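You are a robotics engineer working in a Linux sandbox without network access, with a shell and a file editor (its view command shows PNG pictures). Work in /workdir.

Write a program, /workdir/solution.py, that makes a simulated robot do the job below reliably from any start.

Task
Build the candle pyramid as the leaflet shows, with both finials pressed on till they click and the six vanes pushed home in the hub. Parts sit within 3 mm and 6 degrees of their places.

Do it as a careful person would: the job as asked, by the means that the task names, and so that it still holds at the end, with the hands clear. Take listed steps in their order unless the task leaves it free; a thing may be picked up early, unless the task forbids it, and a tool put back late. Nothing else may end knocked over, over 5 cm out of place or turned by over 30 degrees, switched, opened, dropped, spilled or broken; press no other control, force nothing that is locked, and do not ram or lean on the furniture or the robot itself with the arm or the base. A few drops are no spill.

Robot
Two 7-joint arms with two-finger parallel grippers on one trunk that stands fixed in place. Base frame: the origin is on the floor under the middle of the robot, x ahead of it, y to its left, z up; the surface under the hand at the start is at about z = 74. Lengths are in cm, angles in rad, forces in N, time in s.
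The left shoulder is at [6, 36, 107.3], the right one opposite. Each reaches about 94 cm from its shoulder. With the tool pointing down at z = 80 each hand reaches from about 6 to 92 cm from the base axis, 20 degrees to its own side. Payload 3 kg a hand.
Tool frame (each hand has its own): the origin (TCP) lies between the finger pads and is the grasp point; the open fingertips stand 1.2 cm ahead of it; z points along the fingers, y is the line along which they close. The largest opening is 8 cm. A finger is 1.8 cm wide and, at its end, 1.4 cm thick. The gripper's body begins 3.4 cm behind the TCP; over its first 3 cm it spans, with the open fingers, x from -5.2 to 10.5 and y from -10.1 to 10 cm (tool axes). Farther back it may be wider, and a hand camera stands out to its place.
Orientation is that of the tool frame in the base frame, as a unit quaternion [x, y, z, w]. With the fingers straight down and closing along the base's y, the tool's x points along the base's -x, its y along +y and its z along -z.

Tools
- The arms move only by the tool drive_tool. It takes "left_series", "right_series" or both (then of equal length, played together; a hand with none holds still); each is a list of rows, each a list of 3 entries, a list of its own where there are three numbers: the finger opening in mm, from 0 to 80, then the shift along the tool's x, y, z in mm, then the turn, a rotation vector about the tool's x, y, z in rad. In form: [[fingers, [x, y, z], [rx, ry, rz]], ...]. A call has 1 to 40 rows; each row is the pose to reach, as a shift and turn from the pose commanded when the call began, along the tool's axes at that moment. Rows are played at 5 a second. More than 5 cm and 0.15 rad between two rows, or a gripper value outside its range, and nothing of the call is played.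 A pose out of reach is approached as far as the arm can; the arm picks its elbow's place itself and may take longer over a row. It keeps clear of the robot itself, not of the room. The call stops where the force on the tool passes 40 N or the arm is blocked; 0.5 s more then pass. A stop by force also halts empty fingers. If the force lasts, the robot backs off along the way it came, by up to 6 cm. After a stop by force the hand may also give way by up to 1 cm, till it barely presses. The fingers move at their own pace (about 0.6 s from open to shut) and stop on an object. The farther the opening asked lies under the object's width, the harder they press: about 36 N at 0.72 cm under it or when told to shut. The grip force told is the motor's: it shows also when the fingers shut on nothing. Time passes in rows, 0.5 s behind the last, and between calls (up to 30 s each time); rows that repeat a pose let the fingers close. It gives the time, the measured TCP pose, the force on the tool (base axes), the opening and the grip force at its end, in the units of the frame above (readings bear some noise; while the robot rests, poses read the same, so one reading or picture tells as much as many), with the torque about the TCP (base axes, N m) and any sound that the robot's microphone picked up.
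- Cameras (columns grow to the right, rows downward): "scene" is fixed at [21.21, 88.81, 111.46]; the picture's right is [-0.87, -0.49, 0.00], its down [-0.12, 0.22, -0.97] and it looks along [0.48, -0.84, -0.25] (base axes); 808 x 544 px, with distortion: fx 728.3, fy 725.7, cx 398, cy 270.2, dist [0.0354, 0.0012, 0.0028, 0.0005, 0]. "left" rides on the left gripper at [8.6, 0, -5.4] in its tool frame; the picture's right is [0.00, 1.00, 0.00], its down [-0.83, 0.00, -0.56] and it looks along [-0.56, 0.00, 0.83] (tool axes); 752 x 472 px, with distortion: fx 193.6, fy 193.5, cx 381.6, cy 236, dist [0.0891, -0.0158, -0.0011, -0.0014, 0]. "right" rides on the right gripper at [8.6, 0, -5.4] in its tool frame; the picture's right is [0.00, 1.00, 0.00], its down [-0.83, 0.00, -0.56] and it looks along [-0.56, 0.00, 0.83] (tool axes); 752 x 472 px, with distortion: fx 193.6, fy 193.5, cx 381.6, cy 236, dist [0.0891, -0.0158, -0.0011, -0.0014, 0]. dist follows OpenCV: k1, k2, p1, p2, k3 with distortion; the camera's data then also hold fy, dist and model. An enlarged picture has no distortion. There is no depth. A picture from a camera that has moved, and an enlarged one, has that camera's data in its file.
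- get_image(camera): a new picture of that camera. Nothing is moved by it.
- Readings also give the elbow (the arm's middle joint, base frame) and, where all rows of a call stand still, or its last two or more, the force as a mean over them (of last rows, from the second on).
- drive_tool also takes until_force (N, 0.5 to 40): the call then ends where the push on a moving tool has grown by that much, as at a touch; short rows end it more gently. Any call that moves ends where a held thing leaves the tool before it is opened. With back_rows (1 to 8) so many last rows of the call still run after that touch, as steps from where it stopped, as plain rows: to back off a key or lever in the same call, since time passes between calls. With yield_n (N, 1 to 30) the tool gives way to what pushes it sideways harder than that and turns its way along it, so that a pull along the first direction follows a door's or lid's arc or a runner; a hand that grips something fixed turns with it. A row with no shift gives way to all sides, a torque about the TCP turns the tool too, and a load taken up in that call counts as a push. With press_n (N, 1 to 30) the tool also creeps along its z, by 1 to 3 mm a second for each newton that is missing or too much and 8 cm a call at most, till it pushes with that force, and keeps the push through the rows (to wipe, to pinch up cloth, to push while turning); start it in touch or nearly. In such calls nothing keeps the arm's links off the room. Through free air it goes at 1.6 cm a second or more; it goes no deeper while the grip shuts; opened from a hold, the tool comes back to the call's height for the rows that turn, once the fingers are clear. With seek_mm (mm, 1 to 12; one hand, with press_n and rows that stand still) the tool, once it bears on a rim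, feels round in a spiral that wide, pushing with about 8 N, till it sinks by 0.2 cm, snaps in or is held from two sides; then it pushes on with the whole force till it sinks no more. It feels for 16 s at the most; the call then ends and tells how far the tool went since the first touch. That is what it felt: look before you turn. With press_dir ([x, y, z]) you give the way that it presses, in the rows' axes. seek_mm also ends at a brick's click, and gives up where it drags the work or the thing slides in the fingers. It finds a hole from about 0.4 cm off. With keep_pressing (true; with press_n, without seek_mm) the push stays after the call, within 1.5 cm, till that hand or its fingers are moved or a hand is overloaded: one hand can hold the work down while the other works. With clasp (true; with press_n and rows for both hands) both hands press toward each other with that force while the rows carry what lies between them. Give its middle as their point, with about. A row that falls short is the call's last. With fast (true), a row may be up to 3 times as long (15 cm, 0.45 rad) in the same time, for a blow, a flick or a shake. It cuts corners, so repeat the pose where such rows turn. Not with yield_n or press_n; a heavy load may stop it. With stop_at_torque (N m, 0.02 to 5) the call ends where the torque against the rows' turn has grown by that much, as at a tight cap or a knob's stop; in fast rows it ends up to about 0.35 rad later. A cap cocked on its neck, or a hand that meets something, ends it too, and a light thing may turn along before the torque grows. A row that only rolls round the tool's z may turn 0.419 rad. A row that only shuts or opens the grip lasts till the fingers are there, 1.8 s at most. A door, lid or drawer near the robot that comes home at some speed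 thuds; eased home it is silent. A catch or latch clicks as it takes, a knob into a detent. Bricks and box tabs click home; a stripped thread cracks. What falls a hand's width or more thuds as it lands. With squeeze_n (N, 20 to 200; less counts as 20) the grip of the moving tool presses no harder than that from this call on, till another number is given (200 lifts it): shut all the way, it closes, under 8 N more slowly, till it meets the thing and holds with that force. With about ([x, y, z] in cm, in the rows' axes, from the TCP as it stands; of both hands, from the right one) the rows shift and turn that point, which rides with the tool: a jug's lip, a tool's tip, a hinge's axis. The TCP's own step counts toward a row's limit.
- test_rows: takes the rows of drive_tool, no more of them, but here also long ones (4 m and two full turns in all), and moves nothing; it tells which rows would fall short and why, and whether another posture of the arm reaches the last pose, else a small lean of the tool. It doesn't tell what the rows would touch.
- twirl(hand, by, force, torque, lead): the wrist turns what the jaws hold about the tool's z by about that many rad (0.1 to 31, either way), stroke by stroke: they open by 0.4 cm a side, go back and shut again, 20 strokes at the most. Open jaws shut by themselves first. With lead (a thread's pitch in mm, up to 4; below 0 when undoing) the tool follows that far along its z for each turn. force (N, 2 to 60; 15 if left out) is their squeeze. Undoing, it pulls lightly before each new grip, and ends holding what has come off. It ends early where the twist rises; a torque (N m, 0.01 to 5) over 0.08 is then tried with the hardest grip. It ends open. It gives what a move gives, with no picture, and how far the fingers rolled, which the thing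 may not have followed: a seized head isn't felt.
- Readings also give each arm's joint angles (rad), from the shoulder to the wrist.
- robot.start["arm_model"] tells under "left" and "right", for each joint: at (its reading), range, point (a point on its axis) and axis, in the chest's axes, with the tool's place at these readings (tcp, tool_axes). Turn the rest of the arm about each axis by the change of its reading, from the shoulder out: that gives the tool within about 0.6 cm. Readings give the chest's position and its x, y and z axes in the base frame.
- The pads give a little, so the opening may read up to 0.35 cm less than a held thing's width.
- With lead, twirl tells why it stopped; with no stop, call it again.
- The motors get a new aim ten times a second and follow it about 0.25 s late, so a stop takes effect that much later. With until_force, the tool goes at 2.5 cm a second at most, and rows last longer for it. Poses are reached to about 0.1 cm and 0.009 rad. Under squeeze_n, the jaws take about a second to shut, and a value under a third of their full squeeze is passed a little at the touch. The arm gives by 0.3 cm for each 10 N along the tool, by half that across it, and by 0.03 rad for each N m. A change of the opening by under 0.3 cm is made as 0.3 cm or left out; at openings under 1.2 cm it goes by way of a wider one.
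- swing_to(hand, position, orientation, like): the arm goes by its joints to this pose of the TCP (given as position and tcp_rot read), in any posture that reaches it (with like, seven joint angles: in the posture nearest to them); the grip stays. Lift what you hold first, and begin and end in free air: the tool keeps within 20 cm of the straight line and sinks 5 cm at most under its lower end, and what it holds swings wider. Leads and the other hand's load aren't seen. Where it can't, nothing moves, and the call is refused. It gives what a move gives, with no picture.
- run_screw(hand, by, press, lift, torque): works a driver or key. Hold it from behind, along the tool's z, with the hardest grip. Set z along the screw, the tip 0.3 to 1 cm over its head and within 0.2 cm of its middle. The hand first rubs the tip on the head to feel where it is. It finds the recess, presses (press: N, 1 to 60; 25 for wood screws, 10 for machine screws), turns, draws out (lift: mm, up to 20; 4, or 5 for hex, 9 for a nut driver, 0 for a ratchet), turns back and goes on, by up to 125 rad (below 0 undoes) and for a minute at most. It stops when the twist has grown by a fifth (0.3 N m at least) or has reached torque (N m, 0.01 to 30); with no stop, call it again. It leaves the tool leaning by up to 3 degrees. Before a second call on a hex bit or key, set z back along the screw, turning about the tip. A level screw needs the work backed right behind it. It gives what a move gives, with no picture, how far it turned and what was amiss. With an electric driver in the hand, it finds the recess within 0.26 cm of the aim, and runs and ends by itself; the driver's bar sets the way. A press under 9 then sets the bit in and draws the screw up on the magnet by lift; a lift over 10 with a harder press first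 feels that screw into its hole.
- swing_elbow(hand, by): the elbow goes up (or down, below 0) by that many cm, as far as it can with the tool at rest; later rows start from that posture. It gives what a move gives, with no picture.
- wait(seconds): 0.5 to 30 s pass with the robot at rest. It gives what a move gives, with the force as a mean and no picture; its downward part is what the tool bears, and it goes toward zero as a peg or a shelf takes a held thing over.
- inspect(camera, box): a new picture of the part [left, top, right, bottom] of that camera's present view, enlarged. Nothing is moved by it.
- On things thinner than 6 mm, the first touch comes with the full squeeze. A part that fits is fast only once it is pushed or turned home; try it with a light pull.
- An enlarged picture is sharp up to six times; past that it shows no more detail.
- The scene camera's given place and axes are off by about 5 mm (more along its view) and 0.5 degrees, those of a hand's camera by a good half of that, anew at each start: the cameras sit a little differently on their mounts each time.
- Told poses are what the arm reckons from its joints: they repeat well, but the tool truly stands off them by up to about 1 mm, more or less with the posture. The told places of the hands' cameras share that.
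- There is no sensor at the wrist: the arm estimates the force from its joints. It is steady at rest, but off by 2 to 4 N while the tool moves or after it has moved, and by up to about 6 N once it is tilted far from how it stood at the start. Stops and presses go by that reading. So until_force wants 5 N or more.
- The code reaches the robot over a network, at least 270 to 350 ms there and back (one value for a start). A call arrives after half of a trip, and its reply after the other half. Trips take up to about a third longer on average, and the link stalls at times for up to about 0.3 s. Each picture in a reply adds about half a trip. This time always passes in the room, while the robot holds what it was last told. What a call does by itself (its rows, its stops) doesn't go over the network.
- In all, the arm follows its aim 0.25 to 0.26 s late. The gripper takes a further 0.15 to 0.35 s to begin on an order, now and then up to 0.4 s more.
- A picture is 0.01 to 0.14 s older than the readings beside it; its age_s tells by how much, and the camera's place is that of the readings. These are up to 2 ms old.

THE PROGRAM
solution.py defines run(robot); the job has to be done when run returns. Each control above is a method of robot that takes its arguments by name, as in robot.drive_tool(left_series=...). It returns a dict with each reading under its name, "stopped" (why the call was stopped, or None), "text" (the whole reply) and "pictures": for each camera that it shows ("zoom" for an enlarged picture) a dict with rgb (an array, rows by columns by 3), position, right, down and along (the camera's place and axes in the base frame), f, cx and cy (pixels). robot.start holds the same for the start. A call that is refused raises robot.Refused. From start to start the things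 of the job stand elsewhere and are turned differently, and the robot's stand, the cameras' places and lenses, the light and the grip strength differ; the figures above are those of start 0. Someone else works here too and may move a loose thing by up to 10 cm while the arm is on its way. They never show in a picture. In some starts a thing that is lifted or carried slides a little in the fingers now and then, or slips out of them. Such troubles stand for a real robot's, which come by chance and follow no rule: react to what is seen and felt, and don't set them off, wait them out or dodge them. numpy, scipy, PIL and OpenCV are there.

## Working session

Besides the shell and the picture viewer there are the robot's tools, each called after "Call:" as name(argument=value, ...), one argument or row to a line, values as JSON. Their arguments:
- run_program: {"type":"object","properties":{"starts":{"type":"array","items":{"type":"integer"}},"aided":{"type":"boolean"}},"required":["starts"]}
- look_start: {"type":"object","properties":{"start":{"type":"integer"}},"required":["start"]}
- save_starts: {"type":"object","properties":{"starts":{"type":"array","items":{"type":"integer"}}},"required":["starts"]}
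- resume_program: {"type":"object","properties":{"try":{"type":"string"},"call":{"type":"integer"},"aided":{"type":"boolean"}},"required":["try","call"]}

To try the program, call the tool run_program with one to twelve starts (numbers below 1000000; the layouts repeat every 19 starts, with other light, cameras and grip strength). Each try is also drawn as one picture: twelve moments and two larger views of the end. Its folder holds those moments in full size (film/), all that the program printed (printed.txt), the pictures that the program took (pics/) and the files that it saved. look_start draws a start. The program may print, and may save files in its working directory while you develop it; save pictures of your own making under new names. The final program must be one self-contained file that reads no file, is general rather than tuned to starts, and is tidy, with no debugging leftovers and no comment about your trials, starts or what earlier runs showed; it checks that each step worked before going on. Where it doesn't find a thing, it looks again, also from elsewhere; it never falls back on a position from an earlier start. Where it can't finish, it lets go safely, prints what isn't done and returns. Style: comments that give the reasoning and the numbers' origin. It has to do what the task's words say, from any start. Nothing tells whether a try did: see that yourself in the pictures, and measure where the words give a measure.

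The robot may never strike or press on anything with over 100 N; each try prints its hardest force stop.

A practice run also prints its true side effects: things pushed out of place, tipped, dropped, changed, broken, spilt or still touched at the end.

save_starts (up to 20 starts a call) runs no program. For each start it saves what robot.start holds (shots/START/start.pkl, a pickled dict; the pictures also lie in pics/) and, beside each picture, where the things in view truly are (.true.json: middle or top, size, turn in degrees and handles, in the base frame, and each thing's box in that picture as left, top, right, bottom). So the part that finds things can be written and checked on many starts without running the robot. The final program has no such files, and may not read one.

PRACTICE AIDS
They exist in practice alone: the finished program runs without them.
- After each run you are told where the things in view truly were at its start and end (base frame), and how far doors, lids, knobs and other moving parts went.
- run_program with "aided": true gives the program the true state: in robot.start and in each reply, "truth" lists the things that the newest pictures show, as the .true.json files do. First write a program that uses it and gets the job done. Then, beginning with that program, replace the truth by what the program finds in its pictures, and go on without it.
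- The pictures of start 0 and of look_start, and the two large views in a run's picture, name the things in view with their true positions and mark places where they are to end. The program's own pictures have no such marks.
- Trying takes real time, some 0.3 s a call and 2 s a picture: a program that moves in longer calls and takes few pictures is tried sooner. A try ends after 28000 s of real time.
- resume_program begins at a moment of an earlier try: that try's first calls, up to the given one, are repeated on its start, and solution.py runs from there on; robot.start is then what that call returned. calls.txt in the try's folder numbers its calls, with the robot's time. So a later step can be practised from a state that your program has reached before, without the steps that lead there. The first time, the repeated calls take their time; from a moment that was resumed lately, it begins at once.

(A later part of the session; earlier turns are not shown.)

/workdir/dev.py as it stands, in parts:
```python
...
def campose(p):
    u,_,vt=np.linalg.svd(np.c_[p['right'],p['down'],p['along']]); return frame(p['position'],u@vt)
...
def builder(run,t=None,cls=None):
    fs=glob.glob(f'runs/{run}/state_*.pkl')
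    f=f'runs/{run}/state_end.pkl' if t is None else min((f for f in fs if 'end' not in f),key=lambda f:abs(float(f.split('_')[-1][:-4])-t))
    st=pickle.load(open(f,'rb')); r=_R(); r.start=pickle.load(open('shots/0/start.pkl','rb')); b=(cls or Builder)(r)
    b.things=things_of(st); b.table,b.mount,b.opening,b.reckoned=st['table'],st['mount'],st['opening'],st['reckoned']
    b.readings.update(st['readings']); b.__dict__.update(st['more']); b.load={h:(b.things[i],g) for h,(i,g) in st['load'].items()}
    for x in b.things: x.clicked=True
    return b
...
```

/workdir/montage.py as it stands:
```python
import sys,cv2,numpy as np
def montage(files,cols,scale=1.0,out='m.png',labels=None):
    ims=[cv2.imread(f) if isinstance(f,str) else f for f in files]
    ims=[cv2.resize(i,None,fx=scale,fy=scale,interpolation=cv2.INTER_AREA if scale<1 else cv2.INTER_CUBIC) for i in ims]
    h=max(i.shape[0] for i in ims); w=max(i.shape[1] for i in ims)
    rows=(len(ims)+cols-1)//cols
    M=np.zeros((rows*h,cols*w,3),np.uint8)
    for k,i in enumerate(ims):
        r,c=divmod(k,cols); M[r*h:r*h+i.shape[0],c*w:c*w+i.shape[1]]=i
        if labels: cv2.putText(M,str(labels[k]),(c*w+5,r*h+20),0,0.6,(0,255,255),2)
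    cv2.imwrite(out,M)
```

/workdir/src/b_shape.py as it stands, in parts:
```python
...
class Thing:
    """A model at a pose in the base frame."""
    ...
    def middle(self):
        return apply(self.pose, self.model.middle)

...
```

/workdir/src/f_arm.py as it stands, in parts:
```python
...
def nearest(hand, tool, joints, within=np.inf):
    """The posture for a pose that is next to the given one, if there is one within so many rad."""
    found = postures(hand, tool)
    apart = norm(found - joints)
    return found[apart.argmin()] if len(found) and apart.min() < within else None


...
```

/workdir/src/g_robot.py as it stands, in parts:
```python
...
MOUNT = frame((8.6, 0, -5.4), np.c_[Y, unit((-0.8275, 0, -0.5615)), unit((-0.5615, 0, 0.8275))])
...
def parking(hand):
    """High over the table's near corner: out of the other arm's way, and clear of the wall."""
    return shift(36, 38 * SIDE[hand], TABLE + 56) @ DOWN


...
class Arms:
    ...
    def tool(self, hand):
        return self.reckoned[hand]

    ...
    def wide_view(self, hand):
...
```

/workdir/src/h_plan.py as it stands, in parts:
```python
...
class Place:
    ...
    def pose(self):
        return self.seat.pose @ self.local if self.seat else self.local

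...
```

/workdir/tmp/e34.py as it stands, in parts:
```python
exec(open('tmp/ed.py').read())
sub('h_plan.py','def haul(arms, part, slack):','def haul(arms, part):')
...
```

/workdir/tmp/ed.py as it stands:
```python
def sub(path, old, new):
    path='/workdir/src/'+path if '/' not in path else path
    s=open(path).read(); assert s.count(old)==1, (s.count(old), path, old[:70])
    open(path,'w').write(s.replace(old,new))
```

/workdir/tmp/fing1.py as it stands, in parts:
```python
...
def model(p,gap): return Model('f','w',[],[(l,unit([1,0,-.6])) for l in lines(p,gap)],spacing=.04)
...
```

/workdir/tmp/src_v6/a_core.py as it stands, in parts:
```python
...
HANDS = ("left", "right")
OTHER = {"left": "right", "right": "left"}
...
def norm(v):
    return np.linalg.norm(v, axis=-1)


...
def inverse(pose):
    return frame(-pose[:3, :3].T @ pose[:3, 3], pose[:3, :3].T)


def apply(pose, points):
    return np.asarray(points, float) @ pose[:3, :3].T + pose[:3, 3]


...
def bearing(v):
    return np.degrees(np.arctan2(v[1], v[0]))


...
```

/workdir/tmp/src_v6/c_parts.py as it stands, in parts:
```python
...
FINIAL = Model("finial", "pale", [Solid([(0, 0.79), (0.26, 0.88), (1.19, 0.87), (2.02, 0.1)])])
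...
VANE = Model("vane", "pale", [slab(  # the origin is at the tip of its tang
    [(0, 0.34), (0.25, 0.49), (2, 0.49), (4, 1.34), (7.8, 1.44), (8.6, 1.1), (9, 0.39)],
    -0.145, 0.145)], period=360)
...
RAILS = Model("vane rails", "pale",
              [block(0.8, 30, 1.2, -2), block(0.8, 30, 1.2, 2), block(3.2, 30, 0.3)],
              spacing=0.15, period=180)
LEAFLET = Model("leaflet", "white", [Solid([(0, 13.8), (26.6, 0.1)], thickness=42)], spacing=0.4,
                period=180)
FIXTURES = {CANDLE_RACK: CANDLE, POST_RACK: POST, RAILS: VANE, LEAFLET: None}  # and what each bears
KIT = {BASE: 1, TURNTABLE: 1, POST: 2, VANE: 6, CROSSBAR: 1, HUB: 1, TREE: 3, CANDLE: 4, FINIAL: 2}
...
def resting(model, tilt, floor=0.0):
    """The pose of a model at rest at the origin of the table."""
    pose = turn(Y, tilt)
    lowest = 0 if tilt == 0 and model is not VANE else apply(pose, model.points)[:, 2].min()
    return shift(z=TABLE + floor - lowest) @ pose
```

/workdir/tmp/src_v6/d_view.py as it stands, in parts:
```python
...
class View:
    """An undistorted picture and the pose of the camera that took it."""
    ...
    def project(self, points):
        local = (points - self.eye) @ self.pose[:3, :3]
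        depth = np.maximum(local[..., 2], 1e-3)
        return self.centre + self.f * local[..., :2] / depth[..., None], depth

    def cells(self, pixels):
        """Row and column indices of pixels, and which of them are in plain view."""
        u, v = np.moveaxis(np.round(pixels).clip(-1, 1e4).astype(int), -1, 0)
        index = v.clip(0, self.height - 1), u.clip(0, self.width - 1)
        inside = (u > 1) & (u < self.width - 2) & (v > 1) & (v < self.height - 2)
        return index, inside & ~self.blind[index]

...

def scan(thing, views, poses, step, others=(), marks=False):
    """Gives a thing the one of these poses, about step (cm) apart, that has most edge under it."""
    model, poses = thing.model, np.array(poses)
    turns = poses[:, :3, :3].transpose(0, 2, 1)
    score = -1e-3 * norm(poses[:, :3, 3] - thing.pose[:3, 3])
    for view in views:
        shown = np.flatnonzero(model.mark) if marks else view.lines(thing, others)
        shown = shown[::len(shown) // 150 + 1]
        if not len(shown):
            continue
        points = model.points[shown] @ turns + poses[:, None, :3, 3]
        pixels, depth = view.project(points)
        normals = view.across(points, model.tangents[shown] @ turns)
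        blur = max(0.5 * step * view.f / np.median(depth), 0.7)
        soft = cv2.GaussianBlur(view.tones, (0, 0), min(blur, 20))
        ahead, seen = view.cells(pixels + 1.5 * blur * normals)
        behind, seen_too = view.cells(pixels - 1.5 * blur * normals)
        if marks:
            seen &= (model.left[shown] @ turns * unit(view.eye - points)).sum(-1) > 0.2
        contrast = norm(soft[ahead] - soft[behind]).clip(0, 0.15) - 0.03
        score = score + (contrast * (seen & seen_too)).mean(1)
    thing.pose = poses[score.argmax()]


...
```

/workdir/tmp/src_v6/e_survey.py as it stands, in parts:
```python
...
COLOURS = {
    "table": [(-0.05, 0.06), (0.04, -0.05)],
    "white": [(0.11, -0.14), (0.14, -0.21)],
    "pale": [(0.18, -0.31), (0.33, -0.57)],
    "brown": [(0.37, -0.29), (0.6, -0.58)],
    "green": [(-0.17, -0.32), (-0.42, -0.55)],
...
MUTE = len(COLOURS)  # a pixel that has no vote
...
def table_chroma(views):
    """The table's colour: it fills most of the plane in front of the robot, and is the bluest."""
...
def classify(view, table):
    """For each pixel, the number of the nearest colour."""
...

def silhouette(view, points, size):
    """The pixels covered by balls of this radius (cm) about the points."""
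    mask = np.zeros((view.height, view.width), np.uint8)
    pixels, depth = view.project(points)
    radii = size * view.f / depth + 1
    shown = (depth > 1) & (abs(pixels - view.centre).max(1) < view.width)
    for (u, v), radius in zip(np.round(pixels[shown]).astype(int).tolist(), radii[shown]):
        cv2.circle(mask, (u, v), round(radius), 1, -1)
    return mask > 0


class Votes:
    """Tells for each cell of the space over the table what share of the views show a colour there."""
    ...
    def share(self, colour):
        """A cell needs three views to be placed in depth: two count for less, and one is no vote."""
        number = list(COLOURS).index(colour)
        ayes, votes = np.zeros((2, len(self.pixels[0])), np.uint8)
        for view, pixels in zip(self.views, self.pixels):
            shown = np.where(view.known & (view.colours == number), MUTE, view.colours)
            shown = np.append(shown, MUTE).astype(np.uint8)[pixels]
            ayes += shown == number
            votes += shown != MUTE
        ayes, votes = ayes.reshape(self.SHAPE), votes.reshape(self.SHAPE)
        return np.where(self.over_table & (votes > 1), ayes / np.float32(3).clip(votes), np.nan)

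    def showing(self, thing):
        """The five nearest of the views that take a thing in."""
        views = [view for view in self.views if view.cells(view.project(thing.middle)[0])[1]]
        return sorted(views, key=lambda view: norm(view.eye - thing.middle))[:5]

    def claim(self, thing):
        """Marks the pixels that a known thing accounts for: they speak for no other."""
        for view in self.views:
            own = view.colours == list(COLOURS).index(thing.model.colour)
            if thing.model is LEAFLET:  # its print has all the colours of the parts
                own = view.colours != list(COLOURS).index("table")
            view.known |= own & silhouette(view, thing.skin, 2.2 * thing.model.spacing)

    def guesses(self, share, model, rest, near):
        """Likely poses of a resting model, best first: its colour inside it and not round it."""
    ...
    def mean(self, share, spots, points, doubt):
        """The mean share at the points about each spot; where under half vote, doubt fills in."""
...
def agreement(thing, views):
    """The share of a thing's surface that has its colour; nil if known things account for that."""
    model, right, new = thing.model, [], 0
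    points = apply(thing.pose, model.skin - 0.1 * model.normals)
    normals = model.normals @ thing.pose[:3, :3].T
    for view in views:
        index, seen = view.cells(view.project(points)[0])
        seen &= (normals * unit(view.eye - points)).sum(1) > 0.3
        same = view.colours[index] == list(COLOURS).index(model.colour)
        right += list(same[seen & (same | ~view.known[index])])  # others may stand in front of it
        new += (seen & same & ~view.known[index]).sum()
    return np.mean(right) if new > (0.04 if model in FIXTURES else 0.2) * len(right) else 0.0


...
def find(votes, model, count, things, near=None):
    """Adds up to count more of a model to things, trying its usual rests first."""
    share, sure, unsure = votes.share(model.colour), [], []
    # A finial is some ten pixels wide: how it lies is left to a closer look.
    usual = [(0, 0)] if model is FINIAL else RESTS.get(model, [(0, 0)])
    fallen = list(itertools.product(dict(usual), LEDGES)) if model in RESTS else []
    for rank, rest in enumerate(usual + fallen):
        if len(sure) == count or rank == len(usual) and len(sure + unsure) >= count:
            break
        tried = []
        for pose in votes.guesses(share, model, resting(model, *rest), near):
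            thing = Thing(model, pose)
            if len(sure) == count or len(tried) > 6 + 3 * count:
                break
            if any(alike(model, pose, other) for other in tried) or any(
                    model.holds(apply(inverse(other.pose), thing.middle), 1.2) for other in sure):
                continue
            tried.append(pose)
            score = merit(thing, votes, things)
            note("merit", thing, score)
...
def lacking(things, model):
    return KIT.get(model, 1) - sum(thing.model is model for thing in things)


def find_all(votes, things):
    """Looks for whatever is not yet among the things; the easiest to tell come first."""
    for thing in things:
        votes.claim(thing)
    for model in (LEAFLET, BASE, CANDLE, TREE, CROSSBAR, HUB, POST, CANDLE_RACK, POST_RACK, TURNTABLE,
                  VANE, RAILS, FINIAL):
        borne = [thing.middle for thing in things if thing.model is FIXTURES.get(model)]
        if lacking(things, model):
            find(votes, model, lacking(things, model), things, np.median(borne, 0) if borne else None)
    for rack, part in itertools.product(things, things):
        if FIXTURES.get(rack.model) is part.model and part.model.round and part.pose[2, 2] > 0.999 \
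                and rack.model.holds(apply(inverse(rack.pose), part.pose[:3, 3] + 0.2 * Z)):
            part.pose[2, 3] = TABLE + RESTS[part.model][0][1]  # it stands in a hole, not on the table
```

```bash
cd /workdir; grep -E "DROP|SETBACK|survey|STOP|seek|plan|HEARD" runs/032_start20/dev.txt | cut -c1-125 | awk '{k=$0; sub(/^[0-9]+ /,"",k); if (seen[k]++<2) print}' | head -80
```

```text
484 plan tree [61.8 38.6 74.9] 14.4 cpu23 left [ 0.47 -0.    2.7 ] pitch -134  -> [53. 25.]
575 plan tree [51.6 27.3 75. ] 16.0 cpu56 left [ 0.84 -0.    2.48] pitch -53  
654 SETBACK the turntable is not where it was
704 survey []
756 plan candle [66.5 22.9 77.7] 2.9 cpu111 left [-0.   0.   4.3] pitch -0  
797 plan candle [66.4 28.  77.7] 2.5 cpu115 left [-0.  -0.   4.3] pitch -0  
819 DROP candle 7.00 [63.8 25.7 87.1]
879 survey []
879 plan candle [60.6 27.4 75.2] 7.8 cpu138 left [0.89 0.   4.08] pitch 75  
933 plan candle [66.4 32.9 77.7] 2.8 cpu140 left [-0.  -0.   4.3] pitch -0  
969 plan candle [66.5 37.9 77.7] 4.8 cpu147 left [-0.07 -0.03  4.29] pitch -15  
998 DROP candle 6.40 [65.7 37.  86.5]
1058 plan candle [65.7 37.  77.7] 4.8 cpu165 left [-0.07 -0.03  4.29] pitch -15  
1111 plan post [83.7 34.9 82.6] 4.0 cpu169 left [-0.08  0.   11.49] pitch -15  
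1161 plan post [83.7 39.9 82.6] 3.5 cpu182 left [ 0.  -0.  11.5] pitch -0  
1215 plan crossbar [ 81.5 -36.9  74.7] 8.1 cpu199 right [2.8  0.   1.35] pitch -0  
1244 DROP crossbar 1.80 [ 80.7 -35.4  79. ]
1305 plan crossbar [ 80.7 -35.6  74.7] 7.9 cpu213 right [2.8  0.   1.35] pitch -0  
1350 plan finial [ 54.7 -41.9  75. ] 6.7 cpu217 right [-0.   0.   1.7] pitch -0  
1395 HEARD snap
1402 plan finial [ 81.9 -22.1  75.1] 6.7 cpu225 right [ 0.  -0.   1.7] pitch -0  
1431 DROP finial 0.30 [ 82.1 -22.8  77.9]
1508 plan finial [ 91.7 -21.2  75. ] 13.4 cpu255 right [-0.14 -0.05  1.66] pitch -30  
1531 plan finial [ 91.9 -21.1  74.8] 16.2 cpu274 right [0.6  0.04 0.34] pitch 167  -> [ 51. -24.]
1584 plan finial [ 51.2 -22.8  74.8] 10.0 cpu308 right [0.84 0.   0.92] pitch 128  -> [ 53. -23.]
1634 SETBACK the finial has slipped out of the fingers
1707 plan finial [ 42.4 -29.8  75. ] 5.2 cpu325 right [-0.   0.   1.7] pitch -0  
1745 HEARD snap
1772 plan hub [ 77.6 -14.6  75.5] 4.2 cpu339 right [0.  0.  2.1] pitch -0  
1807 DROP hub 4.70 [ 75.3 -13.5  82.8]
1907 plan hub [ 75.8 -13.8  75.5] 4.0 cpu361 right [-0.  -0.   2.1] pitch -0  
1947 plan vane [ 68.2 -12.9  75.3] 8.5 cpu363 right [ 5.68 -0.    0.67] pitch -25  
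1974 DROP vane 6.30 [ 65.8 -12.7  84.3]
2037 plan vane [ 64.2 -12.7  74.7] 7.6 cpu384 right [ 5.68 -0.    0.67] pitch -25  
2084 plan vane [ 68.2 -17.9  75.3] 8.4 cpu386 right [ 5.7  -0.    0.66] pitch -30  
2133 plan vane [ 68.2 -22.9  75.3] 10.9 cpu390 right [ 5.7  -0.    0.66] pitch -30  
2169 plan vane [ 68.2 -27.9  75.3] 8.3 cpu393 right [ 5.7  -0.    0.66] pitch -30  
2201 DROP vane 3.80 [ 68.3 -27.5  81.8]
2265 survey [('vane', 1)]
2265 plan vane [ 68.2 -32.9  75.3] 7.5 cpu421 right [ 5.7  -0.    0.66] pitch -30  
2327 plan vane [ 68.9 -38.2  75.3] 13.0 cpu425 right [5.47 0.   1.27] pitch -15  -> [ 64. -33.]
2351 DROP vane 1.90 [ 68.9 -37.2  79.7]
2411 survey [('vane', 2)]
2411 SETBACK no vane is to be seen
2485 survey [('vane', 2)]
2485 SETBACK no vane is to be seen
3005 survey [('vane', 1)]
3005 plan vane [ 68.9 -37.3  75.3] 12.7 cpu596 right [5.47 0.   1.27] pitch 15  -> [ 64. -33.]
3043 plan vane [ 68.2 -32.9  75.4] 6.0 cpu597 right [ 5.7  -0.    0.66] pitch -30  
```

View /workdir/runs/032_start20/film.png

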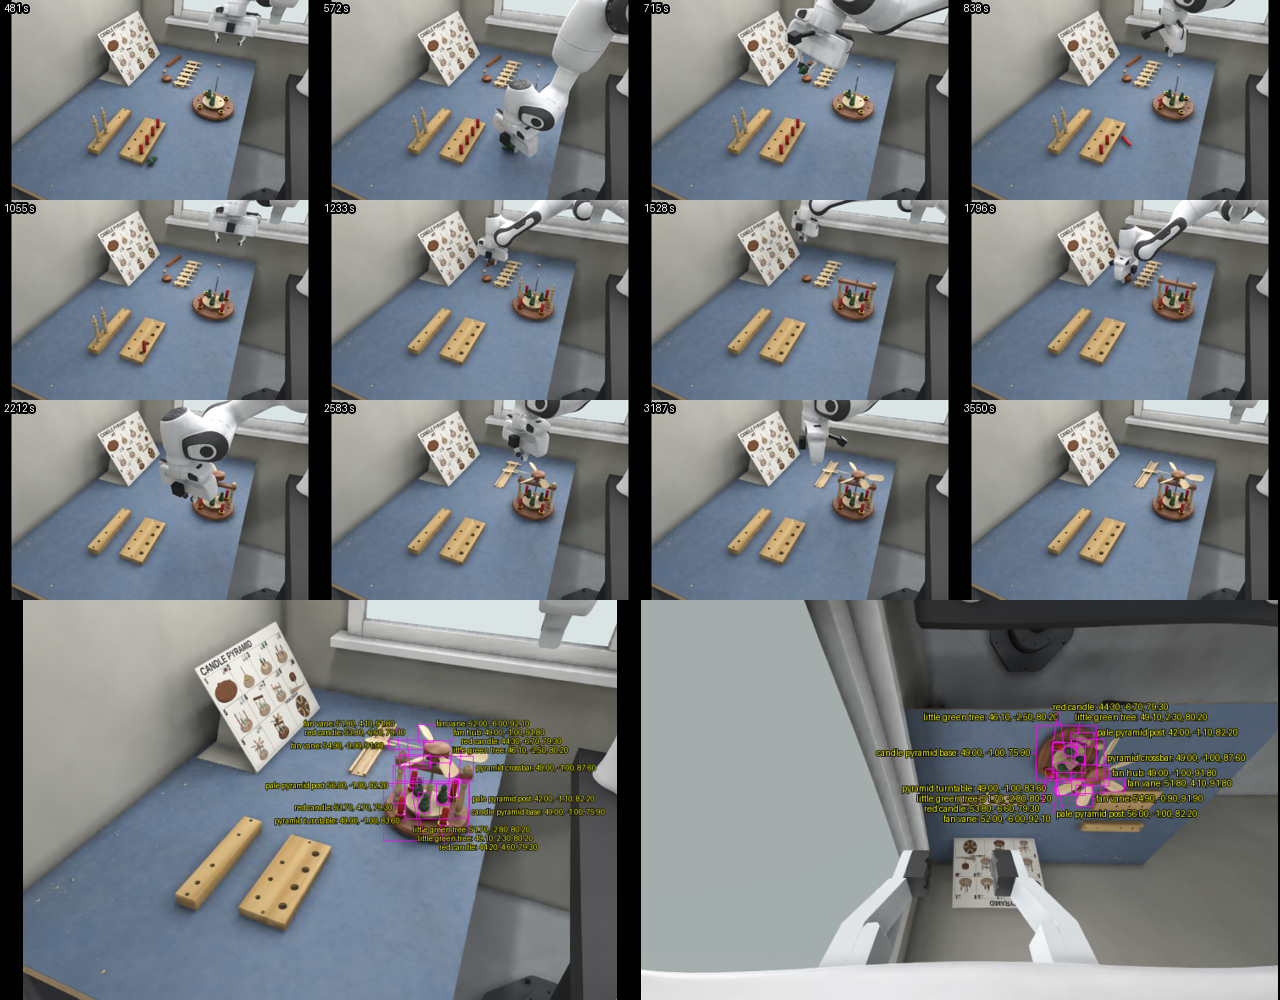

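```bash
cd /workdir; export OMP_NUM_THREADS=1; ls runs/032_start20/pics | wc -l; ls runs/032_start20/pics | head -3; head -3 runs/032_start20/calls.txt; grep -c inspect runs/032_start20/calls.txt; cat >> dev.py <<'E'
def survey_views(run,b,t):
    "the wide views of the survey that ended at time t"
    fs=sorted(glob.glob(f'runs/{run}/pics/*_zoom.png'),key=lambda f:int(os.path.basename(f).split('_')[0]))
    ts=[float(l.split()[1]) for l in open(f'runs/{run}/calls.txt') if 'inspect' in l][-len(fs):]
    out={h:[] for h in HANDS}
    for tt,f in reversed(list(zip(ts,fs))):
        if tt>t+1: continue
        p=json.load(open(f[:-4]+'.json'))
        if p['f']>230:
            if any(out.values()): break
            continue
        p['rgb']=cv2.imread(f)[...,::-1].copy(); tool=campose(p)@inverse(MOUNT); h='left' if tool[1,3]>-3 and (len(out['right'])>=3 or tool[1,3]>3) else 'right'
        b.reckoned={h:tool,OTHER[h]:parking(OTHER[h])}; b.picture=lambda hand,box:View(p,tool@b.mount[hand])
        out[h].append(b.wide_view(h)); out[h][-1].file=f
        if sum(map(len,out.values()))==10: break
    for h,vs in out.items():
        if vs:
            tint=table_chroma(vs)
            for v in vs: v.colours=classify(v,tint)
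    return out['left'][::-1]+out['right'][::-1]
E
cat > tmp/g7.py <<'E'
exec(open('/workdir/dev.py').read())
run='032_start20'; b=builder(run,2411); views=survey_views(run,b,2411); print(len(views))
votes=Votes(views); rails=[t for t in b.things if t.model is RAILS][0]
ims=[]
for v in votes.showing(rails)[:4]:
    c=v.project(rails.middle)[0].astype(int); im=np.pad(v.rgb,((100,100),(100,100),(0,0)))[c[1]+20:c[1]+180,c[0]:c[0]+200,::-1]; ims.append(cv2.resize(im,None,fx=3,fy=3,interpolation=cv2.INTER_CUBIC))
cv2.imwrite('tmp/m.jpg',np.vstack([np.hstack(ims[:2]),np.hstack(ims[2:])]))
def note(kind,*a):
    if kind=='merit': print('  ',a[0].model.name,a[0].middle.round(1),round(bearing(a[0].pose[:3,0])),round(a[1],2))
things=[t for t in b.things if t.model is not RAILS]
for t in things: votes.claim(t)
find(votes,VANE,lacking(things,VANE),things)
E
python3 tmp/g7.py | head -30
```

```text
920
1001_zoom.json
1001_zoom.png
1004_zoom.json
1 2.3 s swing_to
2 3.7 s drive_tool
3 4.1 s inspect
532
10
   vane [ 69.  -37.4  75.2] 0 0.71
   vane [ 70.1 -21.6  75.3] 107 0.43
   vane [ 70.  -22.5  75.6] 112 0.41
   vane [ 70.1 -16.9  75.5] 106 0.46
   vane [ 70.3 -15.1  75.1] 105 0.5
   vane [ 68.1 -22.7  75.2] 67 0.43
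   vane [ 70.2 -13.4  75.2] -92 0.33
   vane [ 68.2 -14.   75.2] -67 0.46
   vane [ 69.3 -14.8  75.5] 115 0.44
   vane [ 68.1 -19.6  75.4] 67 0.4
   vane [ 69.7 -33.8  75.4] 122 0.33
   vane [ 68.3 -33.   75.6] 58 0.41
   vane [ 68.4 -21.9  75.2] -58 0.43
   vane [ 68.7 -14.3  74.2] -68 0.45
   vane [ 67.5 -11.8  74.3] -2 0.22
   vane [ 70.  -13.4  73.9] -116 0.4
   vane [ 71.2 -11.9  74.3] -179 0.22
   vane [ 68.  -15.1  74.7] -83 0.45
   vane [ 68.6 -14.6  74.3] 67 0.44
   vane [ 70.3 -22.9  74.5] 124 0.33
   vane [ 68.5 -11.9  74.2] -36 0.26
   vane [ 69.9 -14.4  74.2] 124 0.43
   vane [ 68.1 -21.1  74.6] -76 0.42
   vane [ 70.8 -11.6  74.3] -151 0.24
   vane [ 68.1 -21.6  74.6] -76 0.47
   vane [ 68.3 -16.9  74.5] -69 0.4
   vane [ 69.3 -14.6  75.5] 109 0.47
   vane [ 70.2 -22.1  75. ] 108 0.43
   vane [ 70.3 -18.8  74.8] 101 0.4
```

View /workdir/tmp/m.jpg

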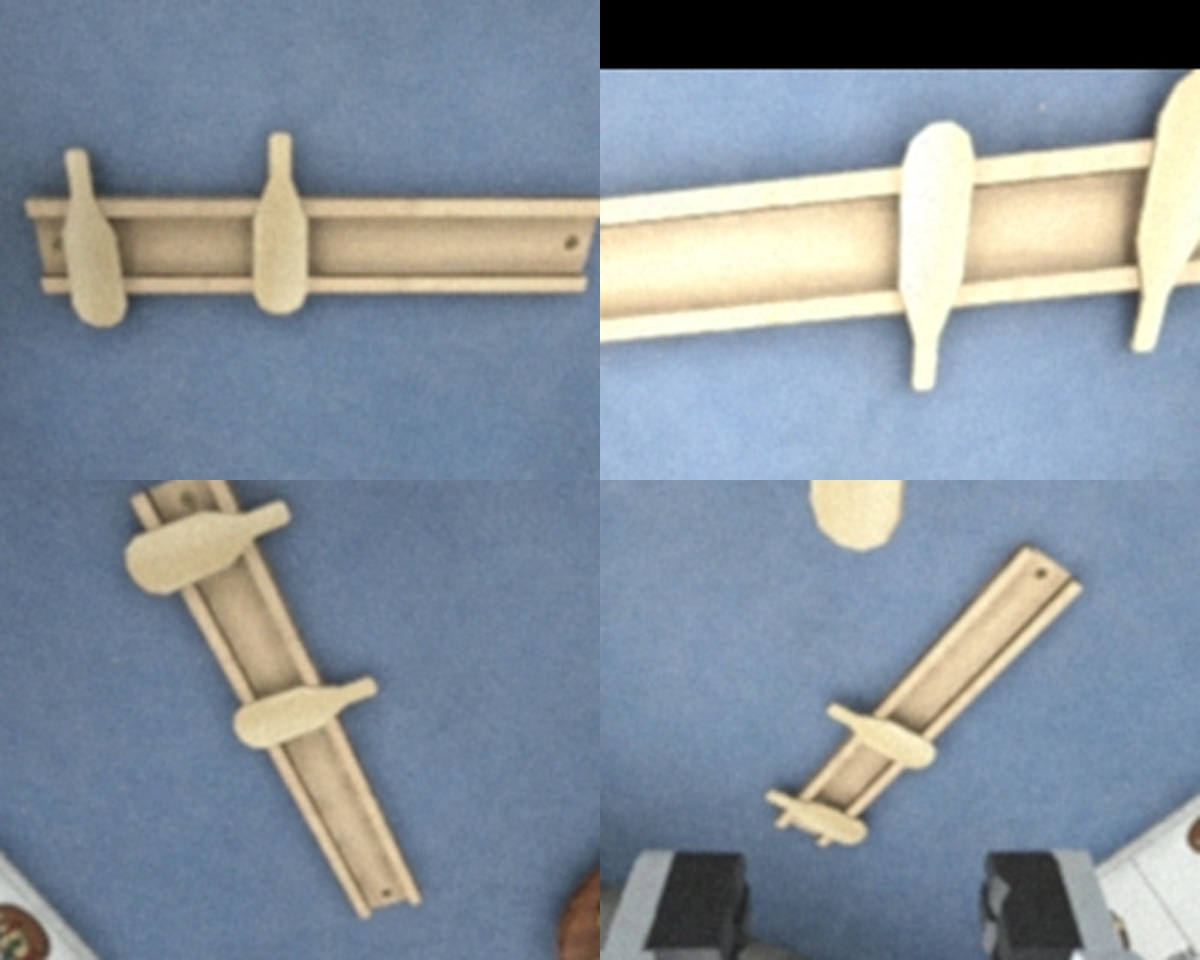

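```bash
cd /workdir; export OMP_NUM_THREADS=1; cat > tmp/g8.py <<'E'
exec(open('/workdir/dev.py').read())
run='032_start20'; b=builder(run,2411); views=survey_views(run,b,2411)
votes=Votes(views); rails=[t for t in b.things if t.model is RAILS][0]
things=[t for t in b.things if t.model is not RAILS]
for t in things: votes.claim(t)
sh=votes.share('pale'); i0,j0=int((60-20)/.5),int((-44+70)/.5)
top=np.hstack([cv2.resize((np.nan_to_num(sh[i0:i0+34,j0:j0+75,k],nan=.15)*255).astype(np.uint8),None,fx=8,fy=8,interpolation=0) for k in (1,2)])
pal=np.array([(200,120,60),(255,255,255),(120,220,240),(40,70,130),(0,160,0),(0,0,220),(0,0,0)],np.uint8); ims=[]
for v in views:
    c=v.project(rails.middle)[0].astype(int)
    if not v.cells(c)[1]: continue
    col=pal[v.colours]; col[v.known]//=2
    ims.append(cv2.resize(np.pad(col,((100,100),(100,100),(0,0)))[c[1]+20:c[1]+180,c[0]:c[0]+200],(300,240),interpolation=0))
while len(ims)%4: ims.append(ims[0]*0)
cv2.imwrite('tmp/m.jpg',np.vstack([cv2.cvtColor(top,8)]+[np.hstack(ims[i:i+4]) for i in range(0,len(ims),4)]))
g=votes.guesses(sh,VANE,resting(VANE,0,1.2),None)
print(len(g),[i for i,p in enumerate(g) if norm(apply(p,VANE.middle)[:2]-(68.3,-27.5))<1.5][:10])
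E
python3 tmp/g8.py
```

```text
799 [214, 358, 380, 397, 619, 647, 673, 674, 701, 731]
```

View /workdir/tmp/m.jpg

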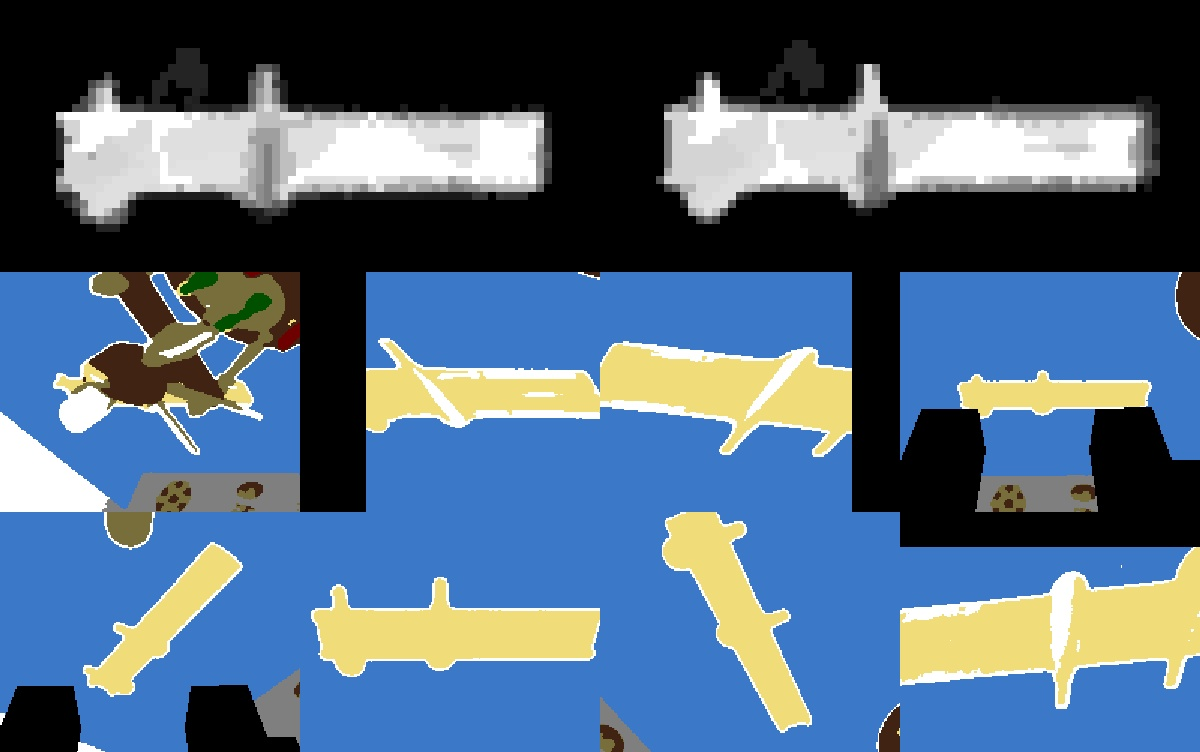

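```bash
cd /workdir; export OMP_NUM_THREADS=1; cat > tmp/g7.py <<'E'
exec(open('/workdir/dev.py').read())
run='032_start20'
def note(kind,*a):
    if kind=='merit': LOG.append(f"{a[0].middle.round(1)} {round(bearing(a[0].pose[:3,0]))} {a[1]:.2f}")
for t in (2265,2411,2485,2583):
    b=builder(run,t); ts=[float(l.split()[0]) for l in open(f'runs/{run}/dev.txt') if ' survey ' in l]; t=min(ts,key=lambda x:abs(x-t)); views=survey_views(run,b,t)
    for mute in (0,1):
        votes=Votes(views); LOG=[]
        if mute:
            for v in views: v.colours=np.where((v.colours==1)&(v.rgb[...,0]>245),2,v.colours).astype(np.uint8)
        things=list(b.things)
        for x in things: votes.claim(x)
        n=lacking(things,VANE); find(votes,VANE,n,things)
        print(t,mute,n,lacking(things,VANE),len(LOG),LOG[:4])
E
python3 tmp/g7.py
```

```text
2265.0 0 1 1 0 []
2265.0 1 1 1 0 []
2411.0 0 2 2 0 []
2411.0 1 2 1 1 ['[ 68.9 -37.4  75.2] 0 0.73']
2485.0 0 2 2 1 ['[ 71.2 -36.2  75.5] -58 0.41']
2485.0 1 2 2 1 ['[ 71.2 -36.2  75.5] -58 0.41']
2561.0 0 2 2 2 ['[ 71.4 -36.4  74.7] -72 0.00', '[ 71.9 -37.6  75. ] 105 0.00']
2561.0 1 2 1 1 ['[ 68.9 -37.3  75.3] 0 0.72']
```

```bash
cd /workdir; export OMP_NUM_THREADS=1; cat > tmp/e35.py <<'E'
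exec(open('tmp/ed.py').read())
sub('e_survey.py','''            shown = np.where(view.known & (view.colours == number), MUTE, view.colours)
''','''            shown = np.where(view.known & (view.colours == number), MUTE, seen_as(view, colour))
''')
sub('e_survey.py','''def silhouette(view''','''def seen_as(view, colour):
    """A view's colours in a search for this one: pale wood looks white where it is overexposed."""
    glare = (view.colours == list(COLOURS).index("white")) & (view.rgb[..., 0] > 245)
    return np.where(glare & (colour == "pale"), MUTE, view.colours)


def silhouette(view''')
sub('e_survey.py','''        same = view.colours[index] == list(COLOURS).index(model.colour)
        right += list(same[seen & (same | ~view.known[index])])  # others may stand in front of it
''','''        shown = seen_as(view, model.colour)[index]
        same, seen = shown == list(COLOURS).index(model.colour), seen & (shown != MUTE)
        right += list(same[seen & (same | ~view.known[index])])  # others may stand in front of it
''')
sub('e_survey.py','''    for thing in things:
        votes.claim(thing)
    for model in (LEAFLET''','''    rails = [thing for thing in things if thing.model is RAILS]
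    for thing in things:
        if thing not in rails:  # they would take most of a vane that lies on them for themselves
            votes.claim(thing)
    for model in (LEAFLET''')
sub('e_survey.py','''        if lacking(things, model):
            find(votes, model, lacking(things, model), things, np.median(borne, 0) if borne else None)
''','''        if lacking(things, model):
            find(votes, model, lacking(things, model), things, np.median(borne, 0) if borne else None)
        elif model is RAILS:
            votes.claim(rails[0])
''')
E
python3 tmp/e35.py; cat > tmp/g7.py <<'E'
exec(open('/workdir/dev.py').read())
run='032_start20'
def note(kind,*a):
    if kind=='merit': LOG.append(f"{a[0].middle.round(1)} {round(bearing(a[0].pose[:3,0]))} {a[1]:.2f}")
for t in (2265,2411,2485,2583,3300):
    ts=[float(l.split()[0]) for l in open(f'runs/{run}/dev.txt') if ' survey ' in l]; t=min(ts,key=lambda x:abs(x-t)); b=builder(run,t); views=survey_views(run,b,t)
    votes=Votes(views); LOG=[]; things=list(b.things); t0=time.time()
    find_all(votes,things)
    print(t,len(LOG),LOG[:3],[(x.middle.round(1).tolist(),round(x.merit,2) if hasattr(x,'merit') else x.sure) for x in things if x not in b.things],round(time.time()-t0))
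E
python3 tmp/g7.py
```

```text
2265.0 40 ['[ 69.2 -35.7  75.2] -141 0.45', '[ 68.9 -34.9  75.3] 39 0.49', '[ 67.7 -34.8  75.1] -28 0.47'] [([70.5, -33.1, 74.7], False)] 6
2411.0 52 ['[ 69.  -37.4  75.2] 0 0.70', '[ 70.2 -13.4  75.2] -92 0.33', '[ 71.4 -23.7  75.4] 118 0.28'] [([69.0, -37.4, 75.3], True), ([70.2, -16.2, 75.1], False)] 7
2485.0 3 ['[ 68.9 -37.6  75.1] 0 0.86', '[ 70.7 -26.8  75.1] 109 0.28', '[ 68.2 -27.5  75.2] 0 0.82'] [([68.9, -37.6, 75.3], True), ([68.2, -27.5, 75.3], True)] 1
2561.0 3 ['[ 68.9 -37.3  75.3] 0 0.72', '[ 70.  -13.4  75.4] -93 0.29', '[ 68.1 -27.3  75.3] 0 0.78'] [([68.9, -37.3, 75.3], True), ([68.1, -27.3, 75.3], True)] 1
3310.0 6 ['[ 70.4 -35.4  75.1] 99 0.37', '[ 67.9 -35.8  75.1] 76 0.43', '[ 68.4 -36.4  75.2] 56 0.36'] [([68.1, -27.3, 75.3], True)] 1
```

```bash
cd /workdir; export OMP_NUM_THREADS=1; cat > tmp/e36.py <<'E'
exec(open('tmp/ed.py').read())
sub('d_view.py','''def scan(thing, views, poses, step, others=(), marks=False):
    """Gives a thing the one of these poses, about step (cm) apart, that has most edge under it."""
    model, poses = thing.model, np.array(poses)
    turns = poses[:, :3, :3].transpose(0, 2, 1)
    score = -1e-3 * norm(poses[:, :3, 3] - thing.pose[:3, 3])
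''','''def edginess(thing, views, poses, step, others=(), marks=False):
    """How much edge a thing would have under it at each of these poses, about step (cm) apart."""
    model, poses = thing.model, np.array(poses)
    turns, score = poses[:, :3, :3].transpose(0, 2, 1), np.zeros(len(poses))
''')
sub('d_view.py','''        score = score + (contrast * (seen & seen_too)).mean(1)
    thing.pose = poses[score.argmax()]
''','''        score += (contrast * (seen & seen_too)).mean(1)
    return score


def scan(thing, views, poses, *how, **options):
    """Gives a thing the one of these poses that has most edge under it; of equals, the nearest."""
    distances = norm(np.array(poses)[:, :3, 3] - thing.pose[:3, 3])
    thing.pose = poses[np.argmax(edginess(thing, views, poses, *how, **options) - 1e-3 * distances)]
''')
E
python3 tmp/e36.py; cat > tmp/g9.py <<'E'
exec(open('/workdir/dev.py').read())
run='032_start20'
for t in (2265,2411,2485,2583,3300):
    ts=[float(l.split()[0]) for l in open(f'runs/{run}/dev.txt') if ' survey ' in l]; t=min(ts,key=lambda x:abs(x-t)); b=builder(run,t); views=survey_views(run,b,t)
    votes=Votes(views)
    for x in b.things:
        if x.model is not RAILS: votes.claim(x)
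    g=votes.guesses(votes.share('pale'),VANE,resting(VANE,0,1.2),None)
    true=np.array([norm(apply(p,VANE.middle)[:2]-(68.2,-27.4))<1.2 and abs(bearing(p[:3,0]))<15 for p in g])
    out=[]
    for step in (.3,.6,1):
        t0=time.time(); th=Thing(VANE,g[0]); e=edginess(th,votes.showing(th),g,step); o=np.argsort(-e); out.append((np.flatnonzero(true[o])[:2].tolist(),round(time.time()-t0,1)))
    print(t,len(g),np.flatnonzero(true)[:3],out)
E
python3 tmp/g9.py
```

```text
2265.0 922 [ 94 104 127] [([0, 1], 0.1), ([0, 1], 0.1), ([0, 1], 0.1)]
2411.0 896 [117 146 155] [([0, 2], 0.1), ([1, 2], 0.1), ([3, 4], 0.1)]
2485.0 930 [19 30 38] [([2, 3], 0.1), ([4, 5], 0.1), ([4, 5], 0.1)]
2561.0 945 [ 7 25 26] [([5, 8], 0.1), ([4, 5], 0.1), ([3, 5], 0.1)]
3310.0 907 [12 14 36] [([0, 3], 0.1), ([0, 1], 0.1), ([0, 1], 0.1)]
```

```bash
cd /workdir; export OMP_NUM_THREADS=1; cat > tmp/e37.py <<'E'
exec(open('tmp/ed.py').read())
sub('e_survey.py','''        tried = []
        for pose in votes.guesses(share, model, resting(model, *rest), near):
''','''        guesses, tried = votes.guesses(share, model, resting(model, *rest), near), []
        if model is VANE and guesses:  # on rails of its own colour it is better told by its edges
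            best = Thing(model, guesses[0])
            order = np.argsort(-edginess(best, votes.showing(best), guesses, 0.4))
            guesses = [pose for i, j in enumerate(order) for pose in (guesses[i], guesses[j])]
        for pose in guesses:
''')
E
python3 tmp/e37.py; python3 tmp/g7.py | cut -c1-20,100-; cat > tmp/g10.py <<'E'
exec(open('/workdir/dev.py').read())
for run in sys.argv[1:]:
    run=run.replace('runs/','')
    t=[float(l.split()[0]) for l in open(f'runs/{run}/dev.txt') if ' survey ' in l][0]; b=builder(run,t); old=list(b.things)
    t1=min(float(l.split()[0]) for l in open(f'runs/{run}/dev.txt') if ' look ' in l or ' survey ' in l)
    views=survey_views(run,b,t1); votes=Votes(views); things=[]; t0=time.time(); find_all(votes,things)
    err=lambda x:min([norm(x.middle-o.middle) for o in old if o.model is x.model]+[99])
    print(run,len(views),round(time.time()-t0),'lack',[m.name for m in list(KIT)+list(FIXTURES) if lacking(things,m)],'unsure',[x.model.name for x in things if not x.sure and x.model is not FINIAL],'off',[(x.model.name,round(err(x),1)) for x in things if err(x)>.5],flush=True)
E
timeout 560 python3 tmp/g10.py runs/029_* runs/030_* runs/023_start1[5-9]
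```

```text
2265.0 2 ['[ 69.2 -3e)] 1
2411.0 2 ['[ 69.  -3 ([68.1, -27.3, 75.3], True)] 1
2485.0 2 ['[ 68.9 -3 ([68.2, -27.5, 75.3], True)] 1
2561.0 2 ['[ 68.9 -3 ([68.1, -27.4, 75.3], True)] 1
3310.0 2 ['[ 70.4 -3] 1
029_start29 10 5 lack [] unsure ['candle', 'candle', 'candle'] off []
029_start30 10 7 lack [] unsure ['candle', 'tree'] off []
029_start31 10 7 lack [] unsure ['candle', 'candle', 'candle', 'candle', 'tree', 'tree'] off []
029_start33 10 8 lack [] unsure ['base', 'candle', 'candle', 'candle', 'post'] off []
029_start34 10 7 lack [] unsure ['candle', 'candle', 'candle', 'candle', 'tree', 'tree', 'tree', 'hub'] off []
029_start38 10 5 lack [] unsure ['candle', 'candle', 'candle', 'candle'] off []
030_start20 10 6 lack [] unsure ['candle', 'candle'] off []
030_start22 10 16 lack [] unsure ['candle', 'candle', 'candle', 'tree', 'turntable'] off []
030_start26 10 6 lack [] unsure ['candle', 'candle', 'candle'] off []
030_start28 10 6 lack [] unsure ['candle', 'candle', 'candle', 'tree'] off [('finial', np.float64(28.4))]
023_start15 10 12 lack [] unsure ['base', 'candle', 'candle', 'candle', 'candle', 'tree', 'tree', 'tree', 'hub', 'post', 'post'] off []
023_start16 10 8 lack [] unsure ['candle', 'candle', 'candle', 'candle', 'post'] off []
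023_start17 10 5 lack [] unsure ['candle', 'candle', 'candle'] off []
023_start18 10 5 lack [] unsure ['candle', 'candle', 'candle', 'candle'] off []
023_start19 10 9 lack [] unsure ['candle', 'candle', 'candle', 'candle', 'tree', 'tree', 'post'] off []
```

```bash
cd /workdir; ls; ls runs | tail -20; wc -l src/*; cat build.sh; bash build.sh; ls -la solution.py; python3 -c "import ast;ast.parse(open('solution.py').read())"
```

```text
__pycache__
ba1.py
build.sh
dev.py
devtail.py
dv.py
e1.py
e2.py
e3.py
e4.py
e5.py
e6.py
kin0.py
kin1.py
lib0.py
mkres.py
montage.py
pics
rect.py
runs
shots
solution.py
src
start0
tmp
023_start17
023_start18
023_start19
024_start14
025_start14
026_start14
027_start1
028_start14
029_start29
029_start30
029_start31
029_start33
029_start34
029_start38
030_start20
030_start22
030_start26
030_start28
031_start20
032_start20
   108 src/a_core.py
   167 src/b_shape.py
    88 src/c_parts.py
   202 src/d_view.py
   286 src/e_survey.py
   185 src/f_arm.py
   297 src/g_robot.py
   302 src/h_plan.py
   358 src/i_watch.py
   435 src/j_job.py
  2428 total
cd /workdir
if [ "$1" = final ]; then cat src/*.py | grep -v '^\s*note(' | grep -v 'thing.merit' > solution.py; else cat src/*.py devtail.py $1 > solution.py; fi
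python3 -m py_compile solution.py
-rw-r--r-- 1 agent agent 126620 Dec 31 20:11 solution.py
```

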